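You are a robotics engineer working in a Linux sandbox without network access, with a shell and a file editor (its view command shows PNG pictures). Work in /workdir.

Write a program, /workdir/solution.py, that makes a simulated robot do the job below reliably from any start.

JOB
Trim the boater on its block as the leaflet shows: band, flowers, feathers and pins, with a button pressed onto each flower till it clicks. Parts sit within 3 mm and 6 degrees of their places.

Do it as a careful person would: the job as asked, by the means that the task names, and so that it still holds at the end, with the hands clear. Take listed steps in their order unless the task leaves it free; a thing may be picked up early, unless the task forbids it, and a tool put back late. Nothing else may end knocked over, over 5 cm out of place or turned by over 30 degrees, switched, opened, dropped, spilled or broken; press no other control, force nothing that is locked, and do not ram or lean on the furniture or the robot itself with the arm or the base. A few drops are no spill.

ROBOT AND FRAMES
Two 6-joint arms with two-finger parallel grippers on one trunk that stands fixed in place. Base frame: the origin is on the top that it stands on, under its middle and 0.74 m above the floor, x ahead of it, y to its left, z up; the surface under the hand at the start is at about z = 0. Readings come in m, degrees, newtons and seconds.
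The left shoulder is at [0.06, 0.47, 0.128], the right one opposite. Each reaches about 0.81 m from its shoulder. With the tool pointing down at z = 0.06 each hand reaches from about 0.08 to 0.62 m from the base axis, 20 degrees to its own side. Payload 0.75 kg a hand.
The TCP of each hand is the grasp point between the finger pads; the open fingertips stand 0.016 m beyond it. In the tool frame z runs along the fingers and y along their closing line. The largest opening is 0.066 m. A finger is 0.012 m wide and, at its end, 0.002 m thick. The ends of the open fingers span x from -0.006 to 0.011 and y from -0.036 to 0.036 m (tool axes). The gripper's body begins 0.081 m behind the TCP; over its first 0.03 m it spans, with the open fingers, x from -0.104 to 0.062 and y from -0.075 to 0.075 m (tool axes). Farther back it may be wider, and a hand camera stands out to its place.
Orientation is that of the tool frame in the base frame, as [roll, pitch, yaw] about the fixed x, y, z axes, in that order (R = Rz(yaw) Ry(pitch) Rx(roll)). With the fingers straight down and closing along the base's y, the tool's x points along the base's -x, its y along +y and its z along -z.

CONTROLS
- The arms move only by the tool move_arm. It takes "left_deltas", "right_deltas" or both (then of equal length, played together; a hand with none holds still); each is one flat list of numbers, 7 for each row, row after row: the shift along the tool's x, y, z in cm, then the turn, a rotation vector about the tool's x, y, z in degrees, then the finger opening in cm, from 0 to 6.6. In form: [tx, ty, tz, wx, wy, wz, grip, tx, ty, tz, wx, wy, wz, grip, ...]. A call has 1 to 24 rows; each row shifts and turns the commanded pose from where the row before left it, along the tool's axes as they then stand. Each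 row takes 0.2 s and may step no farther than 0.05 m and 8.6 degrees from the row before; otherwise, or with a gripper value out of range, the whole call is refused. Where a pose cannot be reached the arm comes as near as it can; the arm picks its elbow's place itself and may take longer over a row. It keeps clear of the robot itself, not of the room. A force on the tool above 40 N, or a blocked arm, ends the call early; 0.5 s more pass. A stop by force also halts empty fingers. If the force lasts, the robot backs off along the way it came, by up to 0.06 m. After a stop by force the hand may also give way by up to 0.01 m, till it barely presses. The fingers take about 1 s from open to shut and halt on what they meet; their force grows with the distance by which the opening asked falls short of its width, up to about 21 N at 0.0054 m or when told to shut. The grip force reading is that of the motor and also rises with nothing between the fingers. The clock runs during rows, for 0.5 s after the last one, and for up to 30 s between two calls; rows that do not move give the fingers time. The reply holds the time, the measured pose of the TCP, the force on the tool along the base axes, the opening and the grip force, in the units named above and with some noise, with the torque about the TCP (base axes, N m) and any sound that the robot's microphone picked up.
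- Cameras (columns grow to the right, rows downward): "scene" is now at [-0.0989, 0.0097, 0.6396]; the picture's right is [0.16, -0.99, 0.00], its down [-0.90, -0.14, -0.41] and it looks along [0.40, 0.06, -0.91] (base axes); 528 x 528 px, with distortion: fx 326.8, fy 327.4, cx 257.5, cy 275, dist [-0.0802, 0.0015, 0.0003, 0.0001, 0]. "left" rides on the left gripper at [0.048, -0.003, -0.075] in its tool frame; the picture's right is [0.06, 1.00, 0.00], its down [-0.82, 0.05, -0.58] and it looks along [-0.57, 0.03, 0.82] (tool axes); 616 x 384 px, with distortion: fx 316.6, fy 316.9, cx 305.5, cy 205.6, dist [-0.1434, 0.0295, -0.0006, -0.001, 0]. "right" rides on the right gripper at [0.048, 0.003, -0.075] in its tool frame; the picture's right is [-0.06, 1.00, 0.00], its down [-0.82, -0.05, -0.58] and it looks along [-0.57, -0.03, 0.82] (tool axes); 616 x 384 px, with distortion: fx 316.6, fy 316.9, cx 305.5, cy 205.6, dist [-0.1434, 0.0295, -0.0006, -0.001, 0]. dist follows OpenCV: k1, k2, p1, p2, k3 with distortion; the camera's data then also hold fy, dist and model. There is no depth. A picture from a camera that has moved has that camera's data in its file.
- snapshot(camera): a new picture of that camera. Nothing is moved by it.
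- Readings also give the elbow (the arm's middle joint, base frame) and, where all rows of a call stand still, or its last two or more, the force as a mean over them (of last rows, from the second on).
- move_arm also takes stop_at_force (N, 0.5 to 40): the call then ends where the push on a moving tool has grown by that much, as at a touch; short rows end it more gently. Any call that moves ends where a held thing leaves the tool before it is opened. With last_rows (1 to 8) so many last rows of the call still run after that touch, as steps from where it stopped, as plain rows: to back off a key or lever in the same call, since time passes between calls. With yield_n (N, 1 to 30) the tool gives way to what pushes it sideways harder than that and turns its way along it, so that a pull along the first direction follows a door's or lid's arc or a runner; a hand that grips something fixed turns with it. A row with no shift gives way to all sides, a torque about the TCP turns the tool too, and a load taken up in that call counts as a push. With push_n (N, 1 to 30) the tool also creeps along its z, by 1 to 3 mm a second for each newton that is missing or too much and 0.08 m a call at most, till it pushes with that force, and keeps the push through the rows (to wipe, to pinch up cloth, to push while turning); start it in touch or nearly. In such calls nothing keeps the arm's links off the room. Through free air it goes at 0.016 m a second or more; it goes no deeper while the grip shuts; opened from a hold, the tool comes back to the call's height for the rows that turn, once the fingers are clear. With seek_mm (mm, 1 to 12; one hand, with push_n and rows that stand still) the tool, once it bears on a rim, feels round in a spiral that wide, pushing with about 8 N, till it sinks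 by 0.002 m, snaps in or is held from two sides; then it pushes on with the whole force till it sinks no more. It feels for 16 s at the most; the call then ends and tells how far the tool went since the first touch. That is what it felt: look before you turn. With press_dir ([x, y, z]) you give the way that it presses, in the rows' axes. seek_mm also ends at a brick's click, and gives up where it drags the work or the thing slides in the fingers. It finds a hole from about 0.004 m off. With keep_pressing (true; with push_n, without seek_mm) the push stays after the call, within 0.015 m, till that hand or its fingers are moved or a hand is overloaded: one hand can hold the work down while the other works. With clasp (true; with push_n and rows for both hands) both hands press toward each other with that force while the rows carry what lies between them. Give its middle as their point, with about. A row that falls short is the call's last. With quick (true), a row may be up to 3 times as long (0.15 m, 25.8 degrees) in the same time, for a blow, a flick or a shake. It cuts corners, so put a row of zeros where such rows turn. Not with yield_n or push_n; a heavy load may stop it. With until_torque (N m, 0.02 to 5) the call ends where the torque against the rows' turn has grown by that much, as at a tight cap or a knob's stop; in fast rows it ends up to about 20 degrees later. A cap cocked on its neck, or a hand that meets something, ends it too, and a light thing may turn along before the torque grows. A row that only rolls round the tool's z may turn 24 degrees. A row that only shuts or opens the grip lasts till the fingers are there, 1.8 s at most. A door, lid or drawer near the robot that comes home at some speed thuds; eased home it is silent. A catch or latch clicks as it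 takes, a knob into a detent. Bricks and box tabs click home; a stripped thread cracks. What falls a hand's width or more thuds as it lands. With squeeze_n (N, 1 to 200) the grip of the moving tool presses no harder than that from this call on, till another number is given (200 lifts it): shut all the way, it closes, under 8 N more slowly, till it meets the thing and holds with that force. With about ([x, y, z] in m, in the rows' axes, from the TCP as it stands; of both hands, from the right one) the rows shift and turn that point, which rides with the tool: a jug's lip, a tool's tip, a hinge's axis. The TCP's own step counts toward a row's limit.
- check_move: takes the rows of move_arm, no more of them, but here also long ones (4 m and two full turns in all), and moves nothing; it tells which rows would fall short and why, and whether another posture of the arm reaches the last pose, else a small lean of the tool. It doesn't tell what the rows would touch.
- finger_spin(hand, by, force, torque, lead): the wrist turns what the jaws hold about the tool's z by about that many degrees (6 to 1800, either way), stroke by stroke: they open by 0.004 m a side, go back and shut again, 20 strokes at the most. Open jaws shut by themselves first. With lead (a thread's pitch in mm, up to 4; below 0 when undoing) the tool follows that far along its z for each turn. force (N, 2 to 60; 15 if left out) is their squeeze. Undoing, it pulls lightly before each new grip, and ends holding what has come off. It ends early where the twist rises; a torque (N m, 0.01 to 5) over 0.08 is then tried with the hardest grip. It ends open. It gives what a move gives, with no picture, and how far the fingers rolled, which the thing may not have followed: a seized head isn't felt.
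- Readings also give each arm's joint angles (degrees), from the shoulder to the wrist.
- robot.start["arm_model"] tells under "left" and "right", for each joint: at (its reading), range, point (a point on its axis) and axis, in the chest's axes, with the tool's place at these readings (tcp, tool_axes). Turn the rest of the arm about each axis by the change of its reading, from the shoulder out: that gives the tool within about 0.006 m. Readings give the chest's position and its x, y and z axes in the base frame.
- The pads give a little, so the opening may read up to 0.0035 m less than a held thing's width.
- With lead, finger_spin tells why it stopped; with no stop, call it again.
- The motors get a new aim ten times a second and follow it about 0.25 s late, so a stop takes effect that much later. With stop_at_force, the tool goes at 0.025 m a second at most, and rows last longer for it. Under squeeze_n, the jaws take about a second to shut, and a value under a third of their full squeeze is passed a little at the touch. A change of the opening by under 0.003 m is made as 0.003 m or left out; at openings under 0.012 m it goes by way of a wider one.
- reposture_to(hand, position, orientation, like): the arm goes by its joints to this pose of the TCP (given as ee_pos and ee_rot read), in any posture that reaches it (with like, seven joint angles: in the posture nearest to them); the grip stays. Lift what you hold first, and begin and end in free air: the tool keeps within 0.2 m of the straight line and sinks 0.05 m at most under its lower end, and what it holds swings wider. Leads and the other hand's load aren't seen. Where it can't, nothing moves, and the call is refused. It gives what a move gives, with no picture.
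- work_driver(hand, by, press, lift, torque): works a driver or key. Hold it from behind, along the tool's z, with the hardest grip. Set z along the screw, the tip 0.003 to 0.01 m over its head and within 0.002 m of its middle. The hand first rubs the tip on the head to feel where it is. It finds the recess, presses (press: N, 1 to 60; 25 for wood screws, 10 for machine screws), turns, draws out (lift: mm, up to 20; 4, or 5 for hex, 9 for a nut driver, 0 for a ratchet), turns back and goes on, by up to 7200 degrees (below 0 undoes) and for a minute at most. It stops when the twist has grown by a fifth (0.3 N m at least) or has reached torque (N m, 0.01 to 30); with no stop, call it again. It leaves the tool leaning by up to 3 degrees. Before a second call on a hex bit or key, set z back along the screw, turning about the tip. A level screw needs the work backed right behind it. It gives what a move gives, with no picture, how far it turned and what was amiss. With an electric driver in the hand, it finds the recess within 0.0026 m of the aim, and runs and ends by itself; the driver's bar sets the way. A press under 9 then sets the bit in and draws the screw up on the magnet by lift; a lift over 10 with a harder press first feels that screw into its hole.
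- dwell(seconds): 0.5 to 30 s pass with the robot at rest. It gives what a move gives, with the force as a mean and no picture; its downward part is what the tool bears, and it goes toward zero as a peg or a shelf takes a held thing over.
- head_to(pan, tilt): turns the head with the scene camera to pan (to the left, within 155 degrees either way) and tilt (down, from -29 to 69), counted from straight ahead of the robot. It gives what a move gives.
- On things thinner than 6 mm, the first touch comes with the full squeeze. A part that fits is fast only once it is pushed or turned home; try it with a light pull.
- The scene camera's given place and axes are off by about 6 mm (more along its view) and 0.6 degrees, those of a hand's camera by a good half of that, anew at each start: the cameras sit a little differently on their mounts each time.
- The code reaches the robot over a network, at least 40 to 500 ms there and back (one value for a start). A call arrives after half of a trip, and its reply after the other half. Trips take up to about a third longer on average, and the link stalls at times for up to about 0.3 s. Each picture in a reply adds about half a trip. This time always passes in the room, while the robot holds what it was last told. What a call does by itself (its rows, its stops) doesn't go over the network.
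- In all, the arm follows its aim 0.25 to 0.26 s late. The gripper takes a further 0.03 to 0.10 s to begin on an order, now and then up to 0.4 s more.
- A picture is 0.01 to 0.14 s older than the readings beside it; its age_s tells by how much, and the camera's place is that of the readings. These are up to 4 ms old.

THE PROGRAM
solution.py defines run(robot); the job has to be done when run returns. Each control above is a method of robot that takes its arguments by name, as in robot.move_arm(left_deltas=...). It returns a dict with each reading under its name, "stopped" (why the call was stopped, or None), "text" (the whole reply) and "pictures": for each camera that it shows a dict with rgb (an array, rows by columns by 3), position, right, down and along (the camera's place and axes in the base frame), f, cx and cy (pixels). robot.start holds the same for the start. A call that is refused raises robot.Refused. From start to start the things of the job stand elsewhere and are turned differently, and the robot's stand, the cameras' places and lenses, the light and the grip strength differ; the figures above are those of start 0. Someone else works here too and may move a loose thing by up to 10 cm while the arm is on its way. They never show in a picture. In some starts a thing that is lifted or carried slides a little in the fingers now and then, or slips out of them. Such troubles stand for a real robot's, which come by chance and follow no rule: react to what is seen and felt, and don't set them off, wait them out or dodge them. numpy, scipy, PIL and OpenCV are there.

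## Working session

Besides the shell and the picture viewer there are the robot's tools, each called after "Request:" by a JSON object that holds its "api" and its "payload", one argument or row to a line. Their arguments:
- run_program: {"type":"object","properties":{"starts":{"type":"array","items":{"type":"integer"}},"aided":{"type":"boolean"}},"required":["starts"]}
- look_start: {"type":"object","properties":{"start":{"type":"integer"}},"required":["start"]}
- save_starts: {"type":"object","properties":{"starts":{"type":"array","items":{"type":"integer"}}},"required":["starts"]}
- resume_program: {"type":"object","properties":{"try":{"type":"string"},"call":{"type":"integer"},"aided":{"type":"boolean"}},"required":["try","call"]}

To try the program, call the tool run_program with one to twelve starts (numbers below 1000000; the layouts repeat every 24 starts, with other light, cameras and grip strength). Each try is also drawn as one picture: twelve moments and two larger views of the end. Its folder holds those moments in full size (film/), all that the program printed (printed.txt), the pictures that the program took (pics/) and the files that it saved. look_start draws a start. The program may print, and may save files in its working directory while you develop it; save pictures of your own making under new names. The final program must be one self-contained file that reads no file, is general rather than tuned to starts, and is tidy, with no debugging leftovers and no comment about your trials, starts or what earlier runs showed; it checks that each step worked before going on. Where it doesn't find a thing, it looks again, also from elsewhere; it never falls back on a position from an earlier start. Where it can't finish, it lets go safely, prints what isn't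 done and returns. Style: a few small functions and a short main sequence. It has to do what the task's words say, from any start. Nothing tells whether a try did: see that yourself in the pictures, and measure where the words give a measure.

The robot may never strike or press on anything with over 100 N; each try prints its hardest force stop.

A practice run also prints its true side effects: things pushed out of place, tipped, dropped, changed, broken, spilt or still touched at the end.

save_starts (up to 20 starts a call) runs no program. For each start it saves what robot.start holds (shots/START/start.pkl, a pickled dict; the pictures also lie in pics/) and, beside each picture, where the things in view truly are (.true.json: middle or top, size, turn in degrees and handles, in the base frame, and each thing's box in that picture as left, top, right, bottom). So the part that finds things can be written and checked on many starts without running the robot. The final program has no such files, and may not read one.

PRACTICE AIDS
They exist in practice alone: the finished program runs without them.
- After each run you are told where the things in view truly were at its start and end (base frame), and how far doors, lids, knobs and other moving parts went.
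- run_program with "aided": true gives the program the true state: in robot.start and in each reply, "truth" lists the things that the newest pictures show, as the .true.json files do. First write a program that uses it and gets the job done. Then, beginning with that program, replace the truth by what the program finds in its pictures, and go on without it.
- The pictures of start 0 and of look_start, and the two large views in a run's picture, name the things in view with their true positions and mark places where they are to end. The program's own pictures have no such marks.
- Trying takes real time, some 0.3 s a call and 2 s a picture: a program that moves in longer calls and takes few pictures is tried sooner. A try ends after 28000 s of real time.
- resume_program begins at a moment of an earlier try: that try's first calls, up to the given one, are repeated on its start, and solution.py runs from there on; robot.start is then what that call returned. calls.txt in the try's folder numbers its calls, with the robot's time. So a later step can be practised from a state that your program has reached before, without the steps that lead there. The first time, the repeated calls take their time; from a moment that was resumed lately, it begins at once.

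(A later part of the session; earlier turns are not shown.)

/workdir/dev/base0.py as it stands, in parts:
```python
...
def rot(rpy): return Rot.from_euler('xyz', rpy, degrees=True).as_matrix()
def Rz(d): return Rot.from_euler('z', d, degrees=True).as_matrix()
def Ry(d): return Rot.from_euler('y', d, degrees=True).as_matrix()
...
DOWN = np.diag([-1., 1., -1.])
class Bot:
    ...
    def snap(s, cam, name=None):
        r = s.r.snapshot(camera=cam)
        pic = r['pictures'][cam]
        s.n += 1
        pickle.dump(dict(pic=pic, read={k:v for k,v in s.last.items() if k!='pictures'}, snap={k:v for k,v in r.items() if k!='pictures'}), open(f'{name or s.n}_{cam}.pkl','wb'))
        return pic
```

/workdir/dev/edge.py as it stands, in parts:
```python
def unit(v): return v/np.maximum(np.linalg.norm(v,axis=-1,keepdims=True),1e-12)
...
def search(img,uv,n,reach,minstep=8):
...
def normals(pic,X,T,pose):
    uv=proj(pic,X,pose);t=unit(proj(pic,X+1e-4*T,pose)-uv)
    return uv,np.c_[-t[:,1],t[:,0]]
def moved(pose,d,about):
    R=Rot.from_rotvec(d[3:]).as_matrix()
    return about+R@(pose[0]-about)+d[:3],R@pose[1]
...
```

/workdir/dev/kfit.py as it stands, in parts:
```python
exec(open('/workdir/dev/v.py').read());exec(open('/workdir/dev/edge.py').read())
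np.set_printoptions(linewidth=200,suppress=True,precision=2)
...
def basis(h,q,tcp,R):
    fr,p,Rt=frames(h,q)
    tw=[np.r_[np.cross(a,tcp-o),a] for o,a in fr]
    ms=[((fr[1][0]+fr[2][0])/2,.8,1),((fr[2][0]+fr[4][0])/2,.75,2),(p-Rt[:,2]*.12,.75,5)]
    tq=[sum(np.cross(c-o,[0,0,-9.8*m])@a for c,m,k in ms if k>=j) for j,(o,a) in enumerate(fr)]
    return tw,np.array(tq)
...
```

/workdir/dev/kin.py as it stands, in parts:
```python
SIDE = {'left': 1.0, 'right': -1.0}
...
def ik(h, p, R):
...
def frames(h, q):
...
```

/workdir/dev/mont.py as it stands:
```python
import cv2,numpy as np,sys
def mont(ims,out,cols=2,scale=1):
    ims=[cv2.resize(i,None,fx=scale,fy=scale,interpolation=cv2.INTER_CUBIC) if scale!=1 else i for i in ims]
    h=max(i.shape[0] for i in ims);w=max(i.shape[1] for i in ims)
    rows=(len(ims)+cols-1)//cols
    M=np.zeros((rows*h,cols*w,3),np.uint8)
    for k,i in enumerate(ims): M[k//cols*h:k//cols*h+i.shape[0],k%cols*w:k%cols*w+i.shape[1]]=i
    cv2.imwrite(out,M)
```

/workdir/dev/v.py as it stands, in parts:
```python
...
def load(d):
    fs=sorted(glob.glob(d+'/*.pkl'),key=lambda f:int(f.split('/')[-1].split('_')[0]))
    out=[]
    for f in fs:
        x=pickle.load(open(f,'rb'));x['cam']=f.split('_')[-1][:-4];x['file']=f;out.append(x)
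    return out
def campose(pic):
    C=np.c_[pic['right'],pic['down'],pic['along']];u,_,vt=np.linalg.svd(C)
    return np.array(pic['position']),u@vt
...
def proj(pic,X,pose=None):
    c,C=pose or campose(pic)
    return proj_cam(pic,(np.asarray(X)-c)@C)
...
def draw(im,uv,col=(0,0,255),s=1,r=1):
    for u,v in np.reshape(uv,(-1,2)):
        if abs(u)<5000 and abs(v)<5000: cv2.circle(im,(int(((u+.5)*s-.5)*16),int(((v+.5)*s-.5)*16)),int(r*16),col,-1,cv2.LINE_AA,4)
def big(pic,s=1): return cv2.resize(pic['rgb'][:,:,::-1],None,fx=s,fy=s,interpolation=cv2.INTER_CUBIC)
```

```bash
cd /workdir; cat > dev/e4.py <<'EOF'
import io,contextlib
def run(robot):
    b = Bot(robot); LOG=[]
    def go(h,p,R,tag,**kw):
        with contextlib.redirect_stdout(io.StringIO()): b.go(h,p,R,**kw)
        LOG.append((tag,h,np.array(p),R,{k:v for k,v in b.last.items() if k not in('pictures','truth')}))
    go('left', [0.25,0.35,0.3], DOWN,'park')
    h='right';P=np.array([0.2,-0.1,0.10])
    go(h,P+[0,0,.1],DOWN,'up'); go(h,P,DOWN,'down')
    for k in range(4): go(h,P,DOWN,'still',still=3)
    for ax in range(3):
        p=P.copy()
        for s in [1]*7+[-1]*12+[1]*5:
            p=p+np.eye(3)[ax]*.001*s; go(h,p,DOWN,'xyz'[ax])
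    for k in range(10): go(h,P-[0,0,.005*k],DOWN,'desc')
    # fingers against the leaflet / hat
    for h in ('right','left'):
        T={t['name']:t for t in robot.start['truth']}
        hat=np.array(T['plain boater']['centre'])
        go(h,[hat[0]-.02,hat[1]+SIDE[h]*.1,.25],DOWN,'x')
        R=Rz(-50*SIDE[h])@Ry(10)@DOWN
        go(h,[hat[0]-.015,hat[1]+SIDE[h]*.02,.135],R,'x')
        for g in (6.6,5.4,4.5,3.2,1.8,1.0,0.4,0):
            go(h,b.cmd[h][0],R,'grip',grip=g,still=4); b.snap(h)
        go(h,[hat[0]-.02,hat[1]+SIDE[h]*.1,.25],DOWN,'x',grip=6.6)
        go(h, [0.25,0.35*SIDE[h],0.3], DOWN,'park')
    pickle.dump(LOG,open('log.pk','wb'))
EOF
cat dev/base0.py dev/kin.py dev/e4.py > solution.py
```

```text
(no output)
```

Request:
{"api": "run_program", "payload": {
  "starts": [0],
  "aided": true
}}

```text
start 0: the program ran to its end; ended at 124 s after 129 calls; force stops 0; side effects: none; picture: runs/007_start0/film.png
truly, at the start (base frame, m): navy hat band middle [0.162, 0.279, 0.013], turned -178.0 degrees; green feather middle [0.352, 0.391, 0.07], turned -83.0 degrees; pearl hat pin middle [0.362, 0.292, 0.038], turned -83.0 degrees; purple feather middle [0.358, 0.341, 0.07], turned -83.0 degrees; pearl hat pin middle [0.368, 0.242, 0.038], turned -83.0 degrees; red felt flower middle [0.157, -0.089, 0.006], turned -156.0 degrees; yellow felt flower middle [0.096, 0.114, 0.006], turned -107.0 degrees; pink felt flower middle [0.046, -0.182, 0.006], turned -106.0 degrees; blue felt flower middle [0.196, -0.249, 0.006], turned 85.0 degrees; gilt press button middle [0.227, -0.194, 0.007], turned 107.0 degrees; gilt press button middle [0.267, -0.234, 0.007], turned -24.0 degrees; gilt press button middle [0.379, -0.23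, 0.007], turned 63.0 degrees; gilt press button middle [0.291, -0.19, 0.007], turned 103.0 degrees; plain boater middle [0.292, 0.02, 0.055], turned -90.0 degrees; leaflet middle [0.537, -0.153, 0.133], turned -92.0 degrees; feather holder middle [0.359, 0.316, 0.014], turned -83.0 degrees
truly, at the end (base frame, m): navy hat band middle [0.162, 0.279, 0.013], turned -178.0 degrees; green feather middle [0.352, 0.391, 0.07], turned -83.0 degrees; pearl hat pin middle [0.362, 0.292, 0.038], turned -83.0 degrees; purple feather middle [0.358, 0.341, 0.07], turned -83.0 degrees; pearl hat pin middle [0.368, 0.242, 0.038], turned -83.0 degrees; red felt flower middle [0.157, -0.089, 0.006], turned -156.0 degrees; yellow felt flower middle [0.096, 0.114, 0.006], turned -107.0 degrees; pink felt flower middle [0.046, -0.182, 0.006], turned -106.0 degrees; blue felt flower middle [0.196, -0.249, 0.006], turned 85.0 degrees; gilt press button middle [0.227, -0.194, 0.007], turned 107.0 degrees; gilt press button middle [0.267, -0.234, 0.007], turned -24.0 degrees; gilt press button middle [0.379, -0.23, 0.007], turned 63.0 degrees; gilt press button middle [0.291, -0.19, 0.007], turned 103.0 degrees; short brim piece middle [0.29, -0.39, 0.012], turned 90.0 degrees; feather holder middle [0.359, 0.316, 0.014], turned -83.0 degrees; long brim piece middle [0.29, -0.47, 0.012], turned 0.0 degrees
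```

```bash
cd /workdir; python3 -c "
exec(open('dev/v.py').read())
np.set_printoptions(linewidth=200,suppress=True,precision=2)
r=sorted(glob.glob('runs/*_start0'))[-1];print(r)
for tag,h,p,R,d in pickle.load(open(r+'/log.pk','rb'))[:89]:
    pm=np.array(d[h+'_ee_pos']);q=np.delete(d[h+'_joint angles'],2)
    print(tag,d['time'],(p*1000).round(),(pm*1000).round(1),(q-ik(h,p,R)).round(1),np.round(d[h+'_wrist_force']))
D=load(r)
print([(d['read'][d['cam']+'_gripper_width'],d['read'][d['cam']+'_grip_force']) for d in D])
mont([np.uint8(255*(big(d['pic'])/255.)**.6) for d in D[:8:2]+D[9::2]][:6],'pics/a.png',3)
D=load('runs/006_start0')
o=np.array([rot(d['read']['right_ee_rot']).T@(d['pic']['position']-d['read']['right_ee_pos']) for d in D[1:23]])*1000;print(o.mean(0),o.std(0))
" | awk 'NR<32 || (NR>55)'
```

```text
runs/007_start0
park 1.4 [250. 350. 300.] [253.4 348.7 298.8] [-0.5  0.3  0.   0.3 -0.7 -0.4] [ 5. -3.  4.]
up 2.8 [ 200. -100.  200.] [203.  -96.5 194.9] [-0.2  1.5 -0.9 -0.1  0.3 -0.5] [ 4. 11.  2.]
down 4.0 [ 200. -100.  100.] [202.8 -99.6 109.2] [-0.3 -0.8 -0.7 -0.2  0.8 -0.3] [1. 1. 3.]
still 5.5 [ 200. -100.  100.] [202.6 -99.9 108.4] [-0.2 -0.8 -0.5 -0.3  0.6 -0.3] [0. 1. 3.]
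still 6.9 [ 200. -100.  100.] [ 202.6 -100.   108.1] [-0.2 -0.7 -0.5 -0.3  0.5 -0.3] [0. 0. 3.]
still 8.3 [ 200. -100.  100.] [ 202.6 -100.2  107.6] [-0.2 -0.7 -0.4 -0.3  0.5 -0.3] [1. 1. 4.]
still 9.7 [ 200. -100.  100.] [ 202.5 -100.3  107.2] [-0.2 -0.7 -0.4 -0.3  0.5 -0.3] [0. 1. 3.]
x 10.6 [ 201. -100.  100.] [ 202.6 -100.2  107.1] [-0.  -0.8 -0.3 -0.3  0.4 -0.1] [0. 0. 3.]
x 11.4 [ 202. -100.  100.] [ 202.5 -100.3  106.6] [ 0.1 -0.7 -0.1 -0.3  0.4 -0. ] [-1. -1.  2.]
x 12.2 [ 203. -100.  100.] [ 202.9 -100.3  106.3] [ 0.1 -0.8 -0.1 -0.3  0.3  0.1] [1. 2. 3.]
x 13.0 [ 204. -100.  100.] [ 203.3 -100.5  105.5] [ 0.3 -0.8  0.  -0.3  0.2  0.3] [-1. -0.  4.]
x 13.8 [ 205. -100.  100.] [ 204.  -100.6  105.1] [ 0.2 -0.8  0.1 -0.3  0.2  0.3] [-2. -3.  1.]
x 14.7 [ 206. -100.  100.] [ 204.3 -100.7  103.8] [ 0.3 -0.7  0.2 -0.3  0.1  0.3] [-2. -2.  2.]
x 15.5 [ 207. -100.  100.] [ 206.  -101.   103.7] [ 0.3 -0.8  0.3 -0.3 -0.   0.3] [-1. -2.  2.]
x 16.3 [ 206. -100.  100.] [ 206.2 -101.2  103.1] [ 0.  -0.6  0.2 -0.3 -0.   0. ] [-2. -4. -0.]
x 17.1 [ 205. -100.  100.] [ 206.2 -101.1  103. ] [-0.1 -0.4  0.1 -0.3  0.  -0.1] [-1. -4.  1.]
x 17.9 [ 204. -100.  100.] [ 205.7 -100.7  103. ] [-0.1 -0.4  0.  -0.3  0.  -0.1] [-0. -2.  0.]
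x 18.8 [ 203. -100.  100.] [ 204.8 -100.4  103. ] [-0.1 -0.3 -0.1 -0.3  0.1 -0.2] [-1. -2.  0.]
x 19.6 [ 202. -100.  100.] [ 204.1 -100.1  103. ] [-0.1 -0.2 -0.1 -0.3  0.1 -0.2] [-0. -2.  0.]
x 20.4 [ 201. -100.  100.] [ 203.5 -100.   102.6] [-0.1 -0.2 -0.2 -0.3  0.1 -0.2] [-1. -2.  1.]
x 21.2 [ 200. -100.  100.] [203.  -99.7 102.6] [-0.3 -0.1 -0.3 -0.3  0.1 -0.3] [-0. -1.  1.]
x 22.1 [ 199. -100.  100.] [202.1 -99.1 102.7] [-0.2 -0.1 -0.4 -0.3  0.1 -0.3] [2. 5. 3.]
x 22.9 [ 198. -100.  100.] [200.2 -98.5 102.6] [-0.  -0.  -0.5 -0.3  0.1 -0.1] [1. 4. 1.]
x 23.7 [ 197. -100.  100.] [199.6 -98.8 102.2] [-0.1  0.1 -0.5 -0.3  0.1 -0.2] [3. 5. 2.]
x 24.5 [ 196. -100.  100.] [198.6 -99.4 101.7] [-0.1  0.1 -0.5 -0.3  0.2 -0.2] [2. 6. 2.]
x 25.3 [ 195. -100.  100.] [196.6 -99.4 100.8] [-0.1  0.2 -0.4 -0.3  0.1 -0.2] [1. 6. 2.]
x 26.1 [ 196. -100.  100.] [196.5 -99.4 100.7] [ 0.1  0.1 -0.2 -0.3  0.1 -0. ] [2. 6. 2.]
x 27.0 [ 197. -100.  100.] [197.1 -99.7 100.6] [ 0.1  0.1 -0.1 -0.3  0.   0.1] [ 1.  2. -0.]
x 27.8 [ 198. -100.  100.] [198.2 -99.9 100.5] [ 0.2 -0.   0.  -0.3  0.   0.2] [0. 2. 0.]
x 28.6 [ 199. -100.  100.] [ 198.4 -100.   100.6] [ 0.3 -0.1  0.1 -0.3 -0.   0.2] [-2. -2. -1.]
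y 49.2 [ 200. -100.  100.] [ 200.9 -102.7   98. ] [-0.1 -0.   0.5 -0.4 -0.2 -0.1] [-1. -5. -3.]
z 50.0 [ 200. -100.  101.] [ 201.  -102.4   98.8] [-0.1  0.   0.5 -0.4 -0.1 -0.1] [-1. -4. -3.]
z 50.8 [ 200. -100.  102.] [ 201.2 -102.1   99.9] [-0.1  0.1  0.3 -0.4 -0.1 -0.1] [-1. -4. -3.]
z 51.6 [ 200. -100.  103.] [ 201.2 -102.   100.1] [-0.1  0.2  0.4 -0.4 -0.2 -0.1] [-0. -2. -2.]
z 52.5 [ 200. -100.  104.] [ 201.  -102.4  100.3] [-0.1  0.2  0.5 -0.4 -0.3 -0.1] [-2. -2. -3.]
z 53.3 [ 200. -100.  105.] [ 200.9 -102.7  100.4] [-0.1  0.3  0.6 -0.4 -0.2 -0.1] [-1. -1. -4.]
z 54.1 [ 200. -100.  106.] [ 200.4 -102.7  101.2] [ 0.   0.4  0.5 -0.4 -0.2 -0.1] [-0. -2. -4.]
z 54.9 [ 200. -100.  107.] [ 200.5 -102.2  102.2] [ 0.   0.4  0.4 -0.4 -0.2 -0.1] [ 0. -2. -3.]
z 55.8 [ 200. -100.  106.] [ 200.5 -102.   102.4] [ 0.   0.3  0.3 -0.4 -0.  -0.1] [-0. -2. -4.]
z 56.6 [ 200. -100.  105.] [ 200.6 -101.8  102.6] [ 0.   0.2  0.1 -0.4  0.2 -0.1] [ 2.  5. -0.]
z 57.4 [ 200. -100.  104.] [ 200.8 -101.1  102.7] [ 0.   0.1  0.1 -0.4  0.  -0.1] [ 2.  0. -1.]
z 58.2 [ 200. -100.  103.] [ 201.1 -100.5  102.9] [ 0.   0.1 -0.1 -0.4  0.1 -0.1] [1. 3. 1.]
z 59.0 [ 200. -100.  102.] [ 201.1 -100.5  102.9] [ 0.   0.  -0.1 -0.4  0.2 -0.1] [0. 2. 1.]
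z 59.9 [ 200. -100.  101.] [ 201.3 -100.   102.7] [ 0.  -0.1 -0.2 -0.4  0.2 -0.1] [3. 6. 2.]
z 60.7 [ 200. -100.  100.] [201.3 -99.8 102.1] [ 0.  -0.1 -0.2 -0.4  0.1 -0.1] [1. 4. 3.]
z 61.5 [ 200. -100.   99.] [ 201.4 -100.1  101.1] [ 0.  -0.2 -0.1 -0.4  0.1 -0.1] [2. 4. 3.]
z 62.3 [ 200. -100.   98.] [ 201.4 -100.1  101. ] [ 0.  -0.3 -0.1 -0.4  0.2 -0.1] [2. 2. 2.]
z 63.1 [ 200. -100.   97.] [201.6 -99.7 100.9] [ 0.  -0.3 -0.2 -0.4  0.3 -0.1] [-0.  2.  2.]
z 64.0 [ 200. -100.   96.] [201.5 -99.4 100.9] [ 0.  -0.4 -0.4 -0.4  0.4 -0.1] [-1. -2.  2.]
z 64.8 [ 200. -100.   95.] [201.7 -98.8 100.7] [ 0.  -0.5 -0.5 -0.4  0.2 -0.1] [0. 0. 4.]
z 65.6 [ 200. -100.   96.] [201.6 -98.8 100.5] [ 0.  -0.4 -0.4 -0.4  0.1 -0.1] [0. 0. 3.]
z 66.4 [ 200. -100.   97.] [201.6 -98.9 100.4] [ 0.  -0.3 -0.2 -0.4 -0.1 -0.1] [-0.  0.  1.]
z 67.2 [ 200. -100.   98.] [201.5 -99.2 100.3] [ 0.  -0.3 -0.1 -0.4 -0.2 -0.1] [1. 1. 1.]
z 68.1 [ 200. -100.   99.] [201.3 -99.9 100.2] [ 0.  -0.2  0.1 -0.4 -0.2 -0.1] [-0. -2. -1.]
z 68.9 [ 200. -100.  100.] [201.3 -99.9 100.2] [ 0.  -0.1  0.1 -0.4 -0.4 -0.1] [-1. -1. -1.]
desc 69.7 [ 200. -100.  100.] [ 201.3 -100.   100.2] [ 0.  -0.1  0.1 -0.4 -0.4 -0.1] [-1. -0.  0.]
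desc 70.5 [ 200. -100.   95.] [201.9 -98.5 100.2] [ 0.  -0.4 -0.4 -0.4  0.1 -0.1] [0. 2. 4.]
desc 71.4 [ 200. -100.   90.] [202.  -98.4  96.5] [ 0.  -0.5 -0.6 -0.4  0.3 -0.1] [0. 1. 4.]
desc 72.2 [ 200. -100.   85.] [201.9 -98.   90.7] [ 0.  -0.4 -0.5 -0.4  0.2 -0.1] [0. 1. 4.]
desc 73.0 [ 200. -100.   80.] [202.  -98.1  85.9] [ 0.  -0.4 -0.5 -0.4  0.3 -0.1] [1. 0. 4.]
desc 73.8 [ 200. -100.   75.] [202.1 -98.   81.8] [ 0.  -0.5 -0.6 -0.4  0.3 -0.1] [1. 0. 4.]
desc 74.6 [ 200. -100.   70.] [202.  -98.1  77.1] [ 0.  -0.5 -0.6 -0.4  0.4  0. ] [1. 2. 4.]
desc 75.5 [ 200. -100.   65.] [201.9 -98.1  72.2] [ 0.  -0.7 -0.6 -0.4  0.5  0. ] [0. 2. 4.]
desc 76.3 [ 200. -100.   60.] [202.3 -97.9  67.2] [ 0.  -0.6 -0.6 -0.4  0.4  0. ] [1. 1. 4.]
desc 77.1 [ 200. -100.   55.] [202.2 -97.7  62.2] [ 0.  -0.6 -0.6 -0.4  0.4  0. ] [1. 2. 4.]
[(0.0661, 0.1), (0.054, 0.1), (0.045, 0.0), (0.032, 0.0), (0.018, 0.0), (0.0101, 0.1), (0.004, 0.0), (0.0, 16.6), (0.0661, 0.0), (0.054, 0.1), (0.045, 0.1), (0.032, 0.1), (0.018, 0.0), (0.0101, 0.0), (0.004, 0.1), (0.0, 16.4)]
[ 47.86   2.26 -74.84] [0.69 0.41 0.24]
```

View /workdir/pics/a.png

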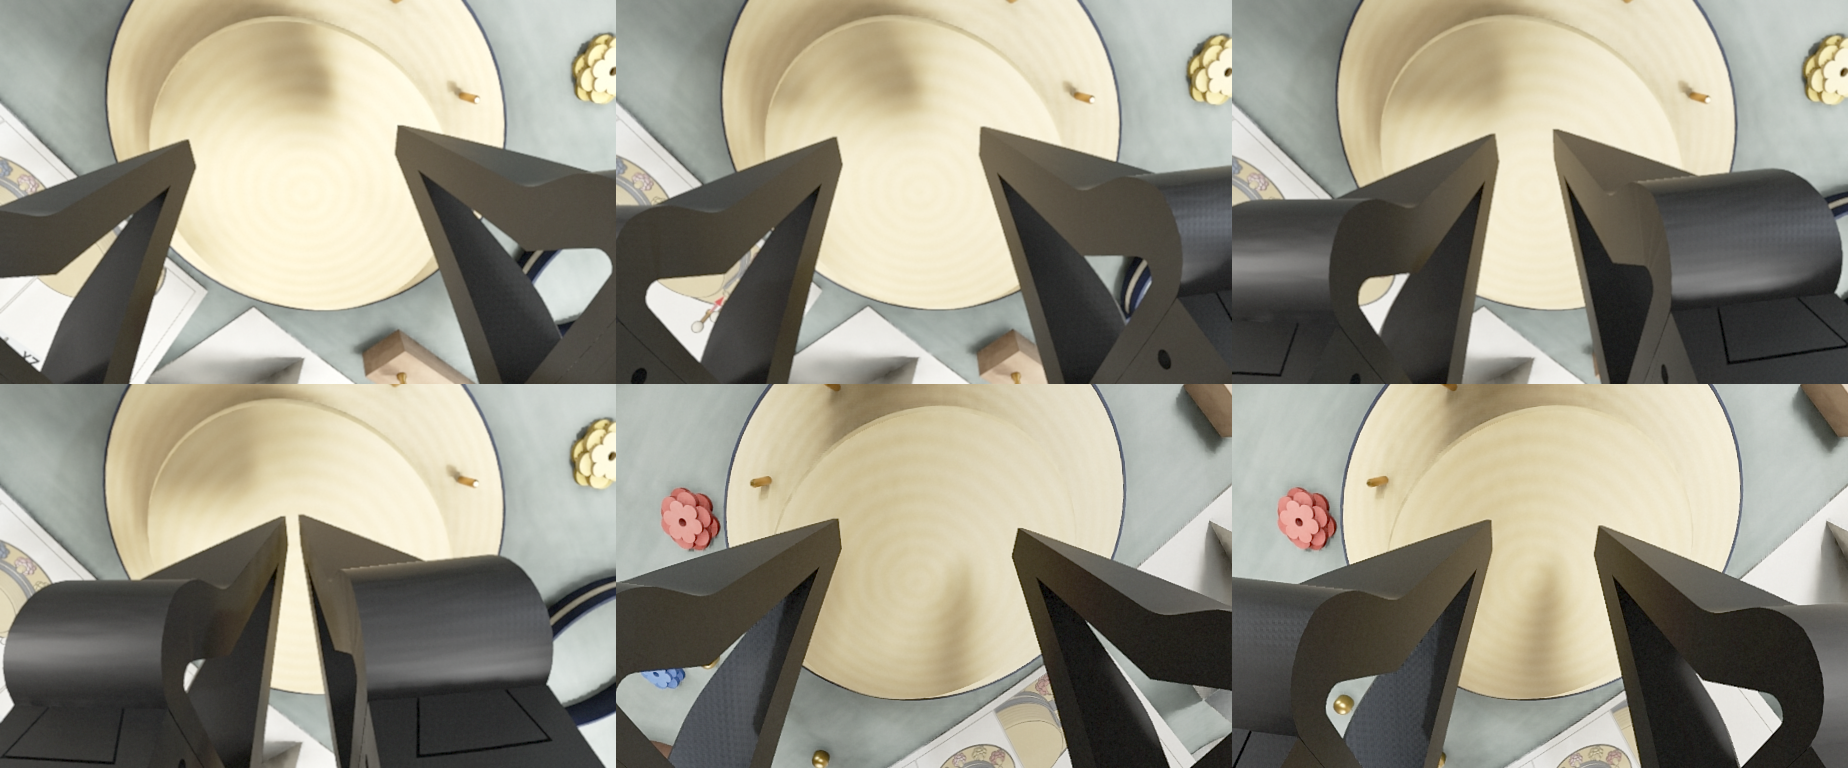

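```bash
cd /workdir; python3 -c "
exec(open('dev/v.py').read())
np.set_printoptions(linewidth=200,suppress=True,precision=2)
for d in load('runs/007_start0')[::2]+load('runs/006_start0')[1:45:2]:
    h=d['cam'];r=d['read'];R=rot(r[h+'_ee_rot']);q=np.delete(r[h+'_joint angles'],2);_,p,Rf=frames(h,q)
    c,C=campose(d['pic'])
    print(h,q,R.T@(c-r[h+'_ee_pos'])*1000,R.T@(c-p)*1000,R.T@(r[h+'_ee_pos']-p)*1000,Rot.from_matrix(R.T@C).as_euler('xyz',degrees=True))
"
```

```text
right [ 64.4  44.1  40.    2.3 105.4  15.2] [ 48.15   1.85 -74.77] [ 48.09   2.03 -75.12] [-0.06  0.18 -0.35] [-35.08   0.01  93.44]
right [ 64.4  44.2  39.8   2.3 105.5  14.9] [ 48.36   2.04 -74.32] [ 47.97   2.4  -74.85] [-0.38  0.36 -0.53] [-35.1   -0.01  93.43]
right [ 64.4  44.2  39.7   2.4 105.5  14.9] [ 48.29   2.1  -74.33] [ 47.9    2.26 -74.17] [-0.39  0.17  0.16] [-35.09  -0.06  93.42]
right [ 64.4  44.3  39.7   2.4 105.5  14.9] [ 48.24   2.16 -74.44] [ 48.11   2.19 -74.85] [-0.13  0.03 -0.41] [-35.07  -0.04  93.41]
left [62.3 33.8 58.1  1.8 98.1 12.7] [ 47.65  -2.62 -74.42] [ 47.52  -2.77 -74.76] [-0.14 -0.15 -0.34] [-35.16  -0.03  86.5 ]
left [62.3 33.9 57.8  1.9 98.2 12.7] [ 47.84  -2.76 -74.68] [ 47.8   -2.58 -74.68] [-0.04  0.18 -0.  ] [-35.16  -0.01  86.53]
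left [62.3 34.  57.7  2.  98.2 12.6] [ 47.87  -2.62 -74.78] [ 48.    -2.29 -75.02] [ 0.13  0.33 -0.24] [-35.16  -0.08  86.54]
left [62.3 34.  57.7  2.  98.2 12.6] [ 47.93  -2.68 -74.66] [ 47.76  -2.61 -74.96] [-0.17  0.07 -0.3 ] [-35.16  -0.05  86.55]
right [ 70.2 -21.9 116.7  -3.6  52.3  31.3] [ 48.19   2.13 -74.98] [ 48.01   2.47 -75.47] [-0.18  0.34 -0.48] [-35.03  -0.04  93.39]
right [ 59.2  26.5  53.6   2.6  92.2 -81.9] [ 48.8    3.27 -74.93] [ 49.01   3.27 -75.43] [ 0.21 -0.   -0.5 ] [-35.13   0.05  93.37]
right [ 59.6  21.4  48.2   5.1 106.1  -6. ] [ 48.8    2.54 -74.87] [ 49.01   2.18 -75.26] [ 0.21 -0.36 -0.39] [-35.1   -0.02  93.33]
right [57.5 21.7 51.5 15.7 95.2 97. ] [ 47.17   2.75 -75.28] [ 46.92   3.09 -75.24] [-0.24  0.34  0.04] [-35.05   0.    93.55]
right [ 38.1   0.6 105.1  35.9  59.9 -84. ] [ 48.31   2.67 -74.82] [ 48.29   2.19 -75.36] [-0.01 -0.48 -0.54] [-35.07   0.03  93.44]
right [ 59.5  31.4  43.1   7.4 104.9   2. ] [ 48.52   2.02 -74.75] [ 48.44   1.52 -74.81] [-0.08 -0.5  -0.06] [-35.03  -0.01  93.44]
right [58.2 21.  58.5  8.1 95.5 -2.1] [ 48.44   1.99 -75.01] [ 48.31   1.86 -75.18] [-0.13 -0.12 -0.17] [-35.04   0.    93.25]
right [ 84.6  10.   76.9 -17.9  79.8  92.7] [ 47.26   1.83 -74.39] [ 46.92   2.18 -74.93] [-0.35  0.34 -0.54] [-35.05   0.04  93.37]
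right [50.6 14.9 74.1 25.4 79.1 71.7] [ 47.37   2.47 -75.17] [ 47.55   2.6  -75.59] [ 0.18  0.13 -0.41] [-35.12  -0.07  93.48]
right [ 53.8  24.7  60.6  20.2  83.8 119.5] [ 47.09   2.87 -75.06] [ 46.89   3.02 -75.07] [-0.2   0.14 -0.01] [-35.1   -0.01  93.41]
right [ 55.9  33.9  41.9  16.8  96.7 125.6] [ 46.99   2.93 -74.93] [ 46.38   3.22 -75.1 ] [-0.61  0.3  -0.17] [-35.1   -0.07  93.41]
left [ 59.7  -2.  100.6   3.1  62.8  -9.2] [ 48.01  -2.52 -74.38] [ 47.42  -2.5  -75.3 ] [-0.59  0.03 -0.92] [-35.1    0.02  86.55]
left [ 56.   30.9  49.5   4.8 101.6 -61.3] [ 48.18  -2.54 -74.61] [ 48.09  -2.22 -74.73] [-0.1   0.32 -0.12] [-35.19   0.02  86.58]
left [68.9  6.5 83.2 -6.7 80.3 13.3] [ 48.    -2.53 -74.54] [ 47.61  -2.34 -74.14] [-0.4   0.19  0.39] [-35.14  -0.04  86.58]
left [ 84.5  18.8  59.3 -17.   95.2 116. ] [ 47.71  -2.77 -74.62] [ 47.68  -3.13 -75.09] [-0.03 -0.36 -0.47] [-35.09  -0.04  86.56]
left [54.8  9.  74.8  9.8 89.5  7.3] [ 47.57  -2.88 -74.95] [ 47.45  -2.78 -75.61] [-0.11  0.1  -0.66] [-35.09  -0.07  86.55]
left [ 62.6   8.   86.9  -1.1  73.6 -10.7] [ 48.    -2.44 -74.59] [ 47.74  -2.27 -74.91] [-0.26  0.16 -0.32] [-35.12  -0.01  86.58]
left [68.9  4.3 75.1 -0.7 89.2 56.1] [ 47.81  -2.53 -75.13] [ 47.66  -2.42 -74.99] [-0.15  0.11  0.14] [-35.13  -0.06  86.54]
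left [ 67.2  36.9  41.4  -9.1 107.6 -38. ] [ 47.94  -2.72 -74.62] [ 48.2   -2.46 -74.94] [ 0.26  0.26 -0.32] [-35.16  -0.02  86.54]
left [ 76.5  22.5  50.1  -8.7 100.8 102.1] [ 47.85  -2.73 -74.28] [ 47.94  -2.95 -74.78] [ 0.09 -0.22 -0.5 ] [-35.02  -0.03  86.57]
left [ 51.9  20.1  67.9   9.6  89.3 -58.2] [ 48.34  -2.6  -74.78] [ 47.94  -2.82 -75.13] [-0.4  -0.21 -0.36] [-35.1    0.01  86.57]
left [ 70.9  -5.8 102.5  -7.5  63.5  37.4] [ 47.58  -2.54 -74.38] [ 47.37  -2.65 -75.02] [-0.21 -0.11 -0.64] [-35.09   0.01  86.5 ]
```

```bash
cd /workdir; cat > dev/kfit2.py <<'EOF'
exec(open('/workdir/dev/kfit.py').read().split('for run in')[0])
from scipy.optimize import least_squares
def rv(v): return Rot.from_rotvec(v).as_matrix()
for run in ('runs/006_start0','runs/006_start7'):
  for h in ('right','left'):
    V=[v for v in views if v['run']==run and v['d']['cam']==h]
    Cm=Rot.from_euler('xyz',[-35.1,0,90-3.45*SIDE[h]],degrees=True).as_matrix();cm=np.array([.048,-.003*SIDE[h],-.0747])
    for base in ('cam','ee'):
      for mode in ('off','off base','off base grav'):
        pre=[]
        for v in V:
            r=v['d']['read'];q=np.delete(r[h+'_joint angles'],2);R=rot(r[h+'_ee_rot'])
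            c,C=v['p0']
            if base=='ee': c=v['tcp']+C@Cm.T@cm
            pre.append((frames(h,q)[0],basis(h,q,v['tcp'],R)[1],c,C,moved(v['p0'],v['x'],v['tcp']),np.linalg.cholesky(np.linalg.inv(v['cov']+np.diag([.0002]*3+[.0005]*3)**2)).T,v['tcp']))
        pr=np.array([2]*6+[4]*3+[.4]*3+[3 if 'base' in mode else 1e-3]*3+[.5 if 'grav' in mode else 1e-3]*6)
        def res(th,raw=False):
            out=[]
            for fr,tq,c,C,(ct,Ct),W,tcp in pre:
                c=c+C@th[6:9]/1000;C=C@rv(np.radians(th[9:12]))
                for j in range(5,-1,-1):
                    o,a=fr[j];Q=rv(a*np.radians(th[j]+th[15+j]*(tq[j]-(2 if j in(1,2) else 0))));c=o+Q@(c-o);C=Q@C
                c=c+th[12:15]/1000
                w=Rot.from_matrix(Ct@C.T).as_rotvec();e=np.r_[ct-c+np.cross(w,tcp-c),w]
                out.append(e if raw else W@e)
            return np.array(out) if raw else np.r_[np.concatenate(out),th/pr]
        s=least_squares(res,np.zeros(21),loss='soft_l1',f_scale=2);th=s.x
        print(run[-6:],h,base,mode,'rms',res(th,1).std(0)*np.r_[[1000]*3,[57.3]*3],'cost',round(s.cost),th[12:15],th[16:20])
EOF
python3 dev/kfit2.py
```

```text
start0 right cam off rms [0.6  0.55 0.46 0.12 0.1  0.08] cost 112 [0. 0. 0.] [-0.  0. -0.  0.]
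start0 right cam off base rms [0.52 0.48 0.42 0.11 0.1  0.08] cost 77 [1.83 0.81 0.1 ] [-0. -0. -0. -0.]
start0 right cam off base grav rms [0.53 0.48 0.4  0.11 0.1  0.08] cost 76 [ 1.83  0.91 -0.08] [-0.01 -0.15 -0.03  0.05]
start0 right ee off rms [0.54 0.55 0.42 0.12 0.1  0.08] cost 95 [0. 0. 0.] [-0.  0. -0.  0.]
start0 right ee off base rms [0.52 0.51 0.38 0.11 0.1  0.08] cost 72 [2.18 0.07 0.27] [-0. -0.  0. -0.]
start0 right ee off base grav rms [0.53 0.49 0.37 0.11 0.1  0.08] cost 72 [ 2.1  -0.01  0.38] [-0.01 -0.06  0.01 -0.02]
start0 left cam off rms [0.5  0.52 0.48 0.13 0.09 0.07] cost 126 [ 0. -0.  0.] [-0. -0. -0. -0.]
start0 left cam off base rms [0.4  0.39 0.52 0.08 0.11 0.06] cost 92 [4.58 1.98 2.02] [-0. -0.  0. -0.]
start0 left cam off base grav rms [0.35 0.39 0.51 0.07 0.08 0.06] cost 85 [4.58 0.99 2.24] [-0.01 -0.34  0.4   0.15]
start0 left ee off rms [0.46 0.52 0.43 0.13 0.09 0.07] cost 112 [ 0. -0.  0.] [-0.  0. -0.  0.]
start0 left ee off base rms [0.38 0.37 0.46 0.08 0.11 0.06] cost 78 [4.96 1.9  1.39] [-0. -0.  0. -0.]
start0 left ee off base grav rms [0.31 0.36 0.46 0.07 0.08 0.06] cost 72 [5.08 0.9  1.78] [ 0.   -0.25  0.45  0.19]
start7 right cam off rms [0.55 1.   0.81 0.17 0.16 0.08] cost 215 [-0. -0. -0.] [ 0. -0.  0. -0.]
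start7 right cam off base rms [0.33 0.49 0.46 0.08 0.07 0.06] cost 75 [-9.46  1.65  2.8 ] [-0. -0.  0. -0.]
start7 right cam off base grav rms [0.34 0.48 0.46 0.08 0.07 0.06] cost 73 [-9.56  1.63  3.34] [-0.01 -0.12  0.15 -0.  ]
start7 right ee off rms [0.53 0.85 0.72 0.17 0.16 0.09] cost 179 [-0. -0.  0.] [ 0. -0. -0. -0.]
start7 right ee off base rms [0.37 0.48 0.51 0.09 0.07 0.06] cost 77 [-8.38  2.36  2.96] [-0. -0.  0. -0.]
start7 right ee off base grav rms [0.37 0.47 0.5  0.09 0.07 0.06] cost 73 [-8.61  2.14  3.77] [-0.02  0.04  0.17 -0.27]
start7 left cam off rms [0.69 0.65 0.57 0.09 0.1  0.05] cost 183 [ 0. -0.  0.] [-0.  0. -0.  0.]
start7 left cam off base rms [0.34 0.32 0.37 0.07 0.06 0.05] cost 65 [-1.53 -3.99  1.85] [ 0. -0. -0. -0.]
start7 left cam off base grav rms [0.35 0.31 0.36 0.07 0.07 0.05] cost 63 [-1.15 -4.5   1.09] [ 0.01 -0.06 -0.02  0.02]
start7 left ee off rms [0.57 0.59 0.44 0.09 0.09 0.05] cost 146 [ 0. -0.  0.] [-0.  0. -0.  0.]
start7 left ee off base rms [0.27 0.34 0.31 0.07 0.06 0.06] cost 56 [-1.72 -3.36  1.86] [ 0. -0. -0.  0.]
start7 left ee off base grav rms [0.29 0.31 0.3  0.07 0.07 0.05] cost 54 [-1.28 -3.79  0.98] [ 0.02  0.01 -0.06 -0.01]
```

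```bash
cd /workdir; cat > dev/kq.py <<'EOF'
exec(open('/workdir/dev/v.py').read())
import re
np.set_printoptions(linewidth=200,suppress=True,precision=2)
E=[];T=[]
for tag,h,p,R,d in pickle.load(open('runs/007_start0/log.pk','rb'))[:95]:
    pm=np.array(d[h+'_ee_pos']);q=np.delete(d[h+'_joint angles'],2)
    fr,tcp,_=frames(h,q);J=np.array([np.r_[np.cross(a,tcp-o),a] for o,a in fr]).T
    E.append(np.radians(ik(h,p,R)-q));T.append(-J.T@np.r_[d[h+'_wrist_force'],d[h+'_wrist_torque']])
E=np.array(E);T=np.array(T)
for j in range(6):
    k=np.polyfit(E[:,j],T[:,j],1);print(j,k,np.std(T[:,j]-np.polyval(k,E[:,j])).round(3),np.degrees(E[:,j].std()).round(2),np.abs(T[:,j]).max().round(2))
# lags after long moves
for run in ('006_start0','006_start7'):
  for h in ('left','right'):
    L=open(f'runs/{run}/printed.txt').read().split('\n');out=[]
    for a,b in zip(L,L[1:]):
        if a.startswith(h) and b.startswith('['):
            q=np.delete(eval(a.split(' J ')[1].split(' t ')[0]),2);out.append((q,np.array(b.strip('[]').split(),float)))
    q=np.array([o[0] for o in out]);c=np.array([o[1] for o in out]);s=np.sign(np.diff(c,axis=0));e=(c-q)[1:]
    print(run,h,'lag',np.median(e*s,0),'bias',np.mean(e-np.median(e*s,0)*s,0),'sd',np.std(e-np.median(e*s,0)*s,0))
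EOF
python3 dev/kq.py
cat > dev/fing.py <<'EOF'
exec(open('/workdir/dev/v.py').read());exec(open('/workdir/dev/edge.py').read())
from scipy.optimize import least_squares
np.set_printoptions(linewidth=200,suppress=True,precision=2)
D=[d for d in load('runs/007_start0') if d['read'][d['cam']+'_gripper_width']>.008]
def mount(h,m):
    Cm=Rot.from_euler('xyz',[-35.1,0,90-3.45*SIDE[h]],degrees=True).as_matrix();cm=np.array([.048,-.003*SIDE[h],-.0747])
    return cm+m[:3]/1000,Rot.from_rotvec(np.radians(m[3:])).as_matrix()@Cm
M0={'right':np.array([-3.2,2.6,-2,-.78,0,0]),'left':np.array([-3.4,-1.5,1.5,.13,.34,.05])}
F=np.array([[12,18,-16],[6,2,16],[-6,0,16],[-12,0,-16]],float)
def edges(F,w):
    X=[];T=[]
    for s in (1,-1):
        P=(F/1000+[0,w/2,0])*[1,s,1]
        for i,(a,b,n) in enumerate(((.2,.92,12),(.2,.8,5),(.1,.9,12))):
            t=np.linspace(a,b,n)[:,None];X.append(P[i]+t*(P[i+1]-P[i]));T.append(np.tile(unit(P[i+1]-P[i])*s,(n,1)))
    return np.vstack(X),np.vstack(T)
x=np.r_[F.ravel(),M0['left'],M0['right']];x0=x.copy()
un=lambda x,h:(x[:12].reshape(4,3),mount(h,x[12:18] if h=='left' else x[18:]))
for reach in (14,8,4,2,2):
    ms=[]
    for d in D:
        Fx,pose=un(x,d['cam']);X,T=edges(Fx,d['read'][d['cam']+'_gripper_width']);uv,n=normals(d['pic'],X,T,pose)
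        off,st,g=search(d['pic']['rgb'].astype(np.float32).mean(2),uv,n*-1*SG if 'SG' in dir() else n,reach,25) if 0 else search(d['pic']['rgb'].astype(np.float32).mean(2),uv,-n,reach,25)
        ms.append((uv-off[:,None]*n,n,g))
    def res(x):
        o=[]
        for d,(p,n,g) in zip(D,ms):
            Fx,pose=un(x,d['cam']);X,T=edges(Fx,d['read'][d['cam']+'_gripper_width']);o.append(((proj(d['pic'],X,pose)-p)*n).sum(1)[g]/.3)
        return np.r_[np.concatenate(o),(x-x0)/np.r_[5,5,.01,[5]*8,.01,[.7]*3,[.1]*3,[.7]*3,[.1]*3]]
    x=least_squares(res,x,loss='soft_l1').x
    print(reach,sum(m[2].sum() for m in ms),np.median(abs(res(x))),x[:12],x[12:])
ims=[]
for d in D[::2]:
    Fx,pose=un(x,d['cam']);im=big(d['pic'],2);draw(im,proj(d['pic'],edges(Fx,d['read'][d['cam']+'_gripper_width'])[0],pose),s=2);ims.append(im[200:560,250:1000])
mont(ims[:4],'pics/a.png',2)
EOF
python3 dev/fing.py
```

```text
0 [28.03  0.01] 0.21 0.14 0.6
1 [32.78  0.03] 0.85 0.48 2.2
2 [220.81  -0.01] 1.043 0.39 4.09
3 [-0.34 -0.02] 0.108 0.09 0.3
4 [-86.73  -0.12] 0.994 0.25 3.17
5 [ 3.15 -0.01] 0.026 0.17 0.07
006_start0 left lag [ 0.1  0.3  0.1 -0.1  0.1  0.1] bias [-0.06 -0.24 -0.33  0.23  0.07 -0.09] sd [0.18 0.54 0.53 0.21 0.33 0.18]
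006_start0 right lag [0.  0.6 0.2 0.  0.1 0.1] bias [-0.   -0.01 -0.42  0.15  0.2  -0.04] sd [0.14 0.48 0.57 0.25 0.35 0.24]
006_start7 left lag [0.  0.3 0.3 0.  0.2 0.2] bias [-0.04 -0.27  0.04  0.1  -0.26 -0.02] sd [0.23 0.51 0.38 0.14 0.27 0.21]
006_start7 right lag [ 0.   0.4  0.4  0.1 -0.1  0.2] bias [-0.07  0.15 -0.39  0.23  0.13  0.18] sd [0.17 0.5  0.57 0.24 0.39 0.2 ]
14 695 0.44216275168755037 [ 14.13  16.06 -16.     7.85   0.42  17.24  -2.86   0.3   14.08 -13.21   2.95 -16.  ] [-3.27 -1.2   1.99  0.01  0.31  0.49 -3.45  2.66 -2.33 -0.68  0.03  0.25]
8 696 0.42036139135183304 [ 13.85  16.77 -16.     8.13   0.15  16.44  -1.77  -0.13  15.74 -13.4    3.13 -16.  ] [-3.33 -1.34  2.09 -0.08  0.3   0.43 -3.39  2.71 -2.63 -0.68  0.03  0.27]
4 696 0.42773393053138253 [ 13.88  16.71 -16.     8.14   0.14  16.45  -1.83  -0.13  15.3  -13.44   3.14 -16.  ] [-3.33 -1.36  2.12 -0.09  0.3   0.43 -3.38  2.71 -2.6  -0.67  0.03  0.26]
2 696 0.41902929519327925 [ 13.88  16.7  -16.     8.14   0.14  16.43  -1.85  -0.13  15.28 -13.41   3.13 -16.  ] [-3.33 -1.36  2.11 -0.09  0.3   0.43 -3.38  2.7  -2.62 -0.68  0.03  0.26]
2 696 0.4225882285094644 [ 13.87  16.73 -16.     8.14   0.13  16.43  -1.85  -0.12  15.29 -13.4    3.13 -16.  ] [-3.33 -1.36  2.11 -0.09  0.3   0.43 -3.38  2.69 -2.62 -0.68  0.03  0.26]
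```

View /workdir/pics/a.png

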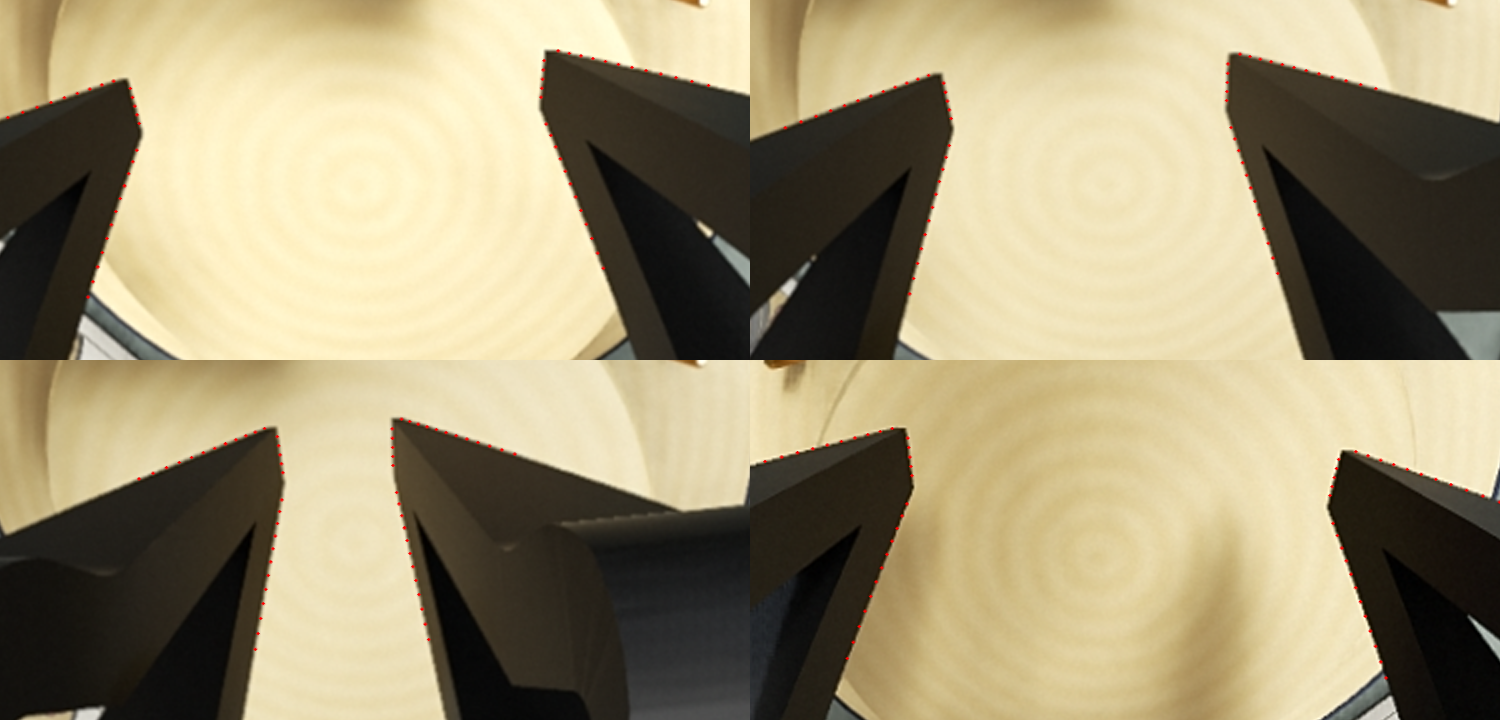

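```bash
cd /workdir; cat > dev/e5.py <<'EOF'
def run(robot):
    b = Bot(robot)
    b.go('left', [0.25,0.3,0.3], DOWN); b.go('right', [0.25,-0.3,0.3], DOWN)
    b.go('left', [0.27,0.07,0.16], DOWN,grip=1.8)
    b.go('right', [0.27,-0.13,0.22], Rz(90)@Ry(-60)@DOWN,still=2); b.snap('right')
    b.go('left', [0.27,0.07,0.16], Rz(-90)@DOWN,still=2); b.snap('right')
    b.go('left', [0.25,0.35,0.3], DOWN,grip=6.6)
    b.go('right', [0.2,-0.2,0.12], Rz(135)@Ry(-45)@DOWN,still=2); b.snap('right')
    b.go('right', [0.33,-0.3,0.25], Rz(-40)@Ry(-10)@DOWN,still=2); b.snap('right')
    b.go('right', [0.25,-0.3,0.3], DOWN)
    b.go('left', [0.42,0.5,0.33], Rz(-90)@Ry(-15)@DOWN,still=2); b.snap('left')
    b.go('left', [0.33,0.1,0.2], Rz(-10)@Ry(-15)@DOWN,still=2); b.snap('left')
    b.go('left', [0.25,0.35,0.3], DOWN)
    import itertools
    for yaw in (0,90,180):
      for y in (0,-0.06,-0.12):
        ok=[]
        for x in (0.18,0.16,0.14,0.12,0.10,0.08,0.06,0.04):
            p0,R0=b.cmd['right'];R=Rz(yaw)@DOWN
            rows=b.rows('right',np.array([0.2,-0.2,0.2]),R,6.6,4,60)+b.rows('right',np.array([x,y,0.018]),R,6.6,4,60,frm=(np.array([0.2,-0.2,0.2]),R))
            t=robot.check_move(right_deltas=[float(v) for r in rows for v in r])
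            if 'short' in t['text'] and len(t['text'])>60: print(yaw,y,x,t['text'][:150].replace('\n',' ')); break
        else: print(yaw,y,'all ok',t)
EOF
cat dev/base0.py dev/kin.py dev/e5.py > solution.py
```

```text
(no output)
```

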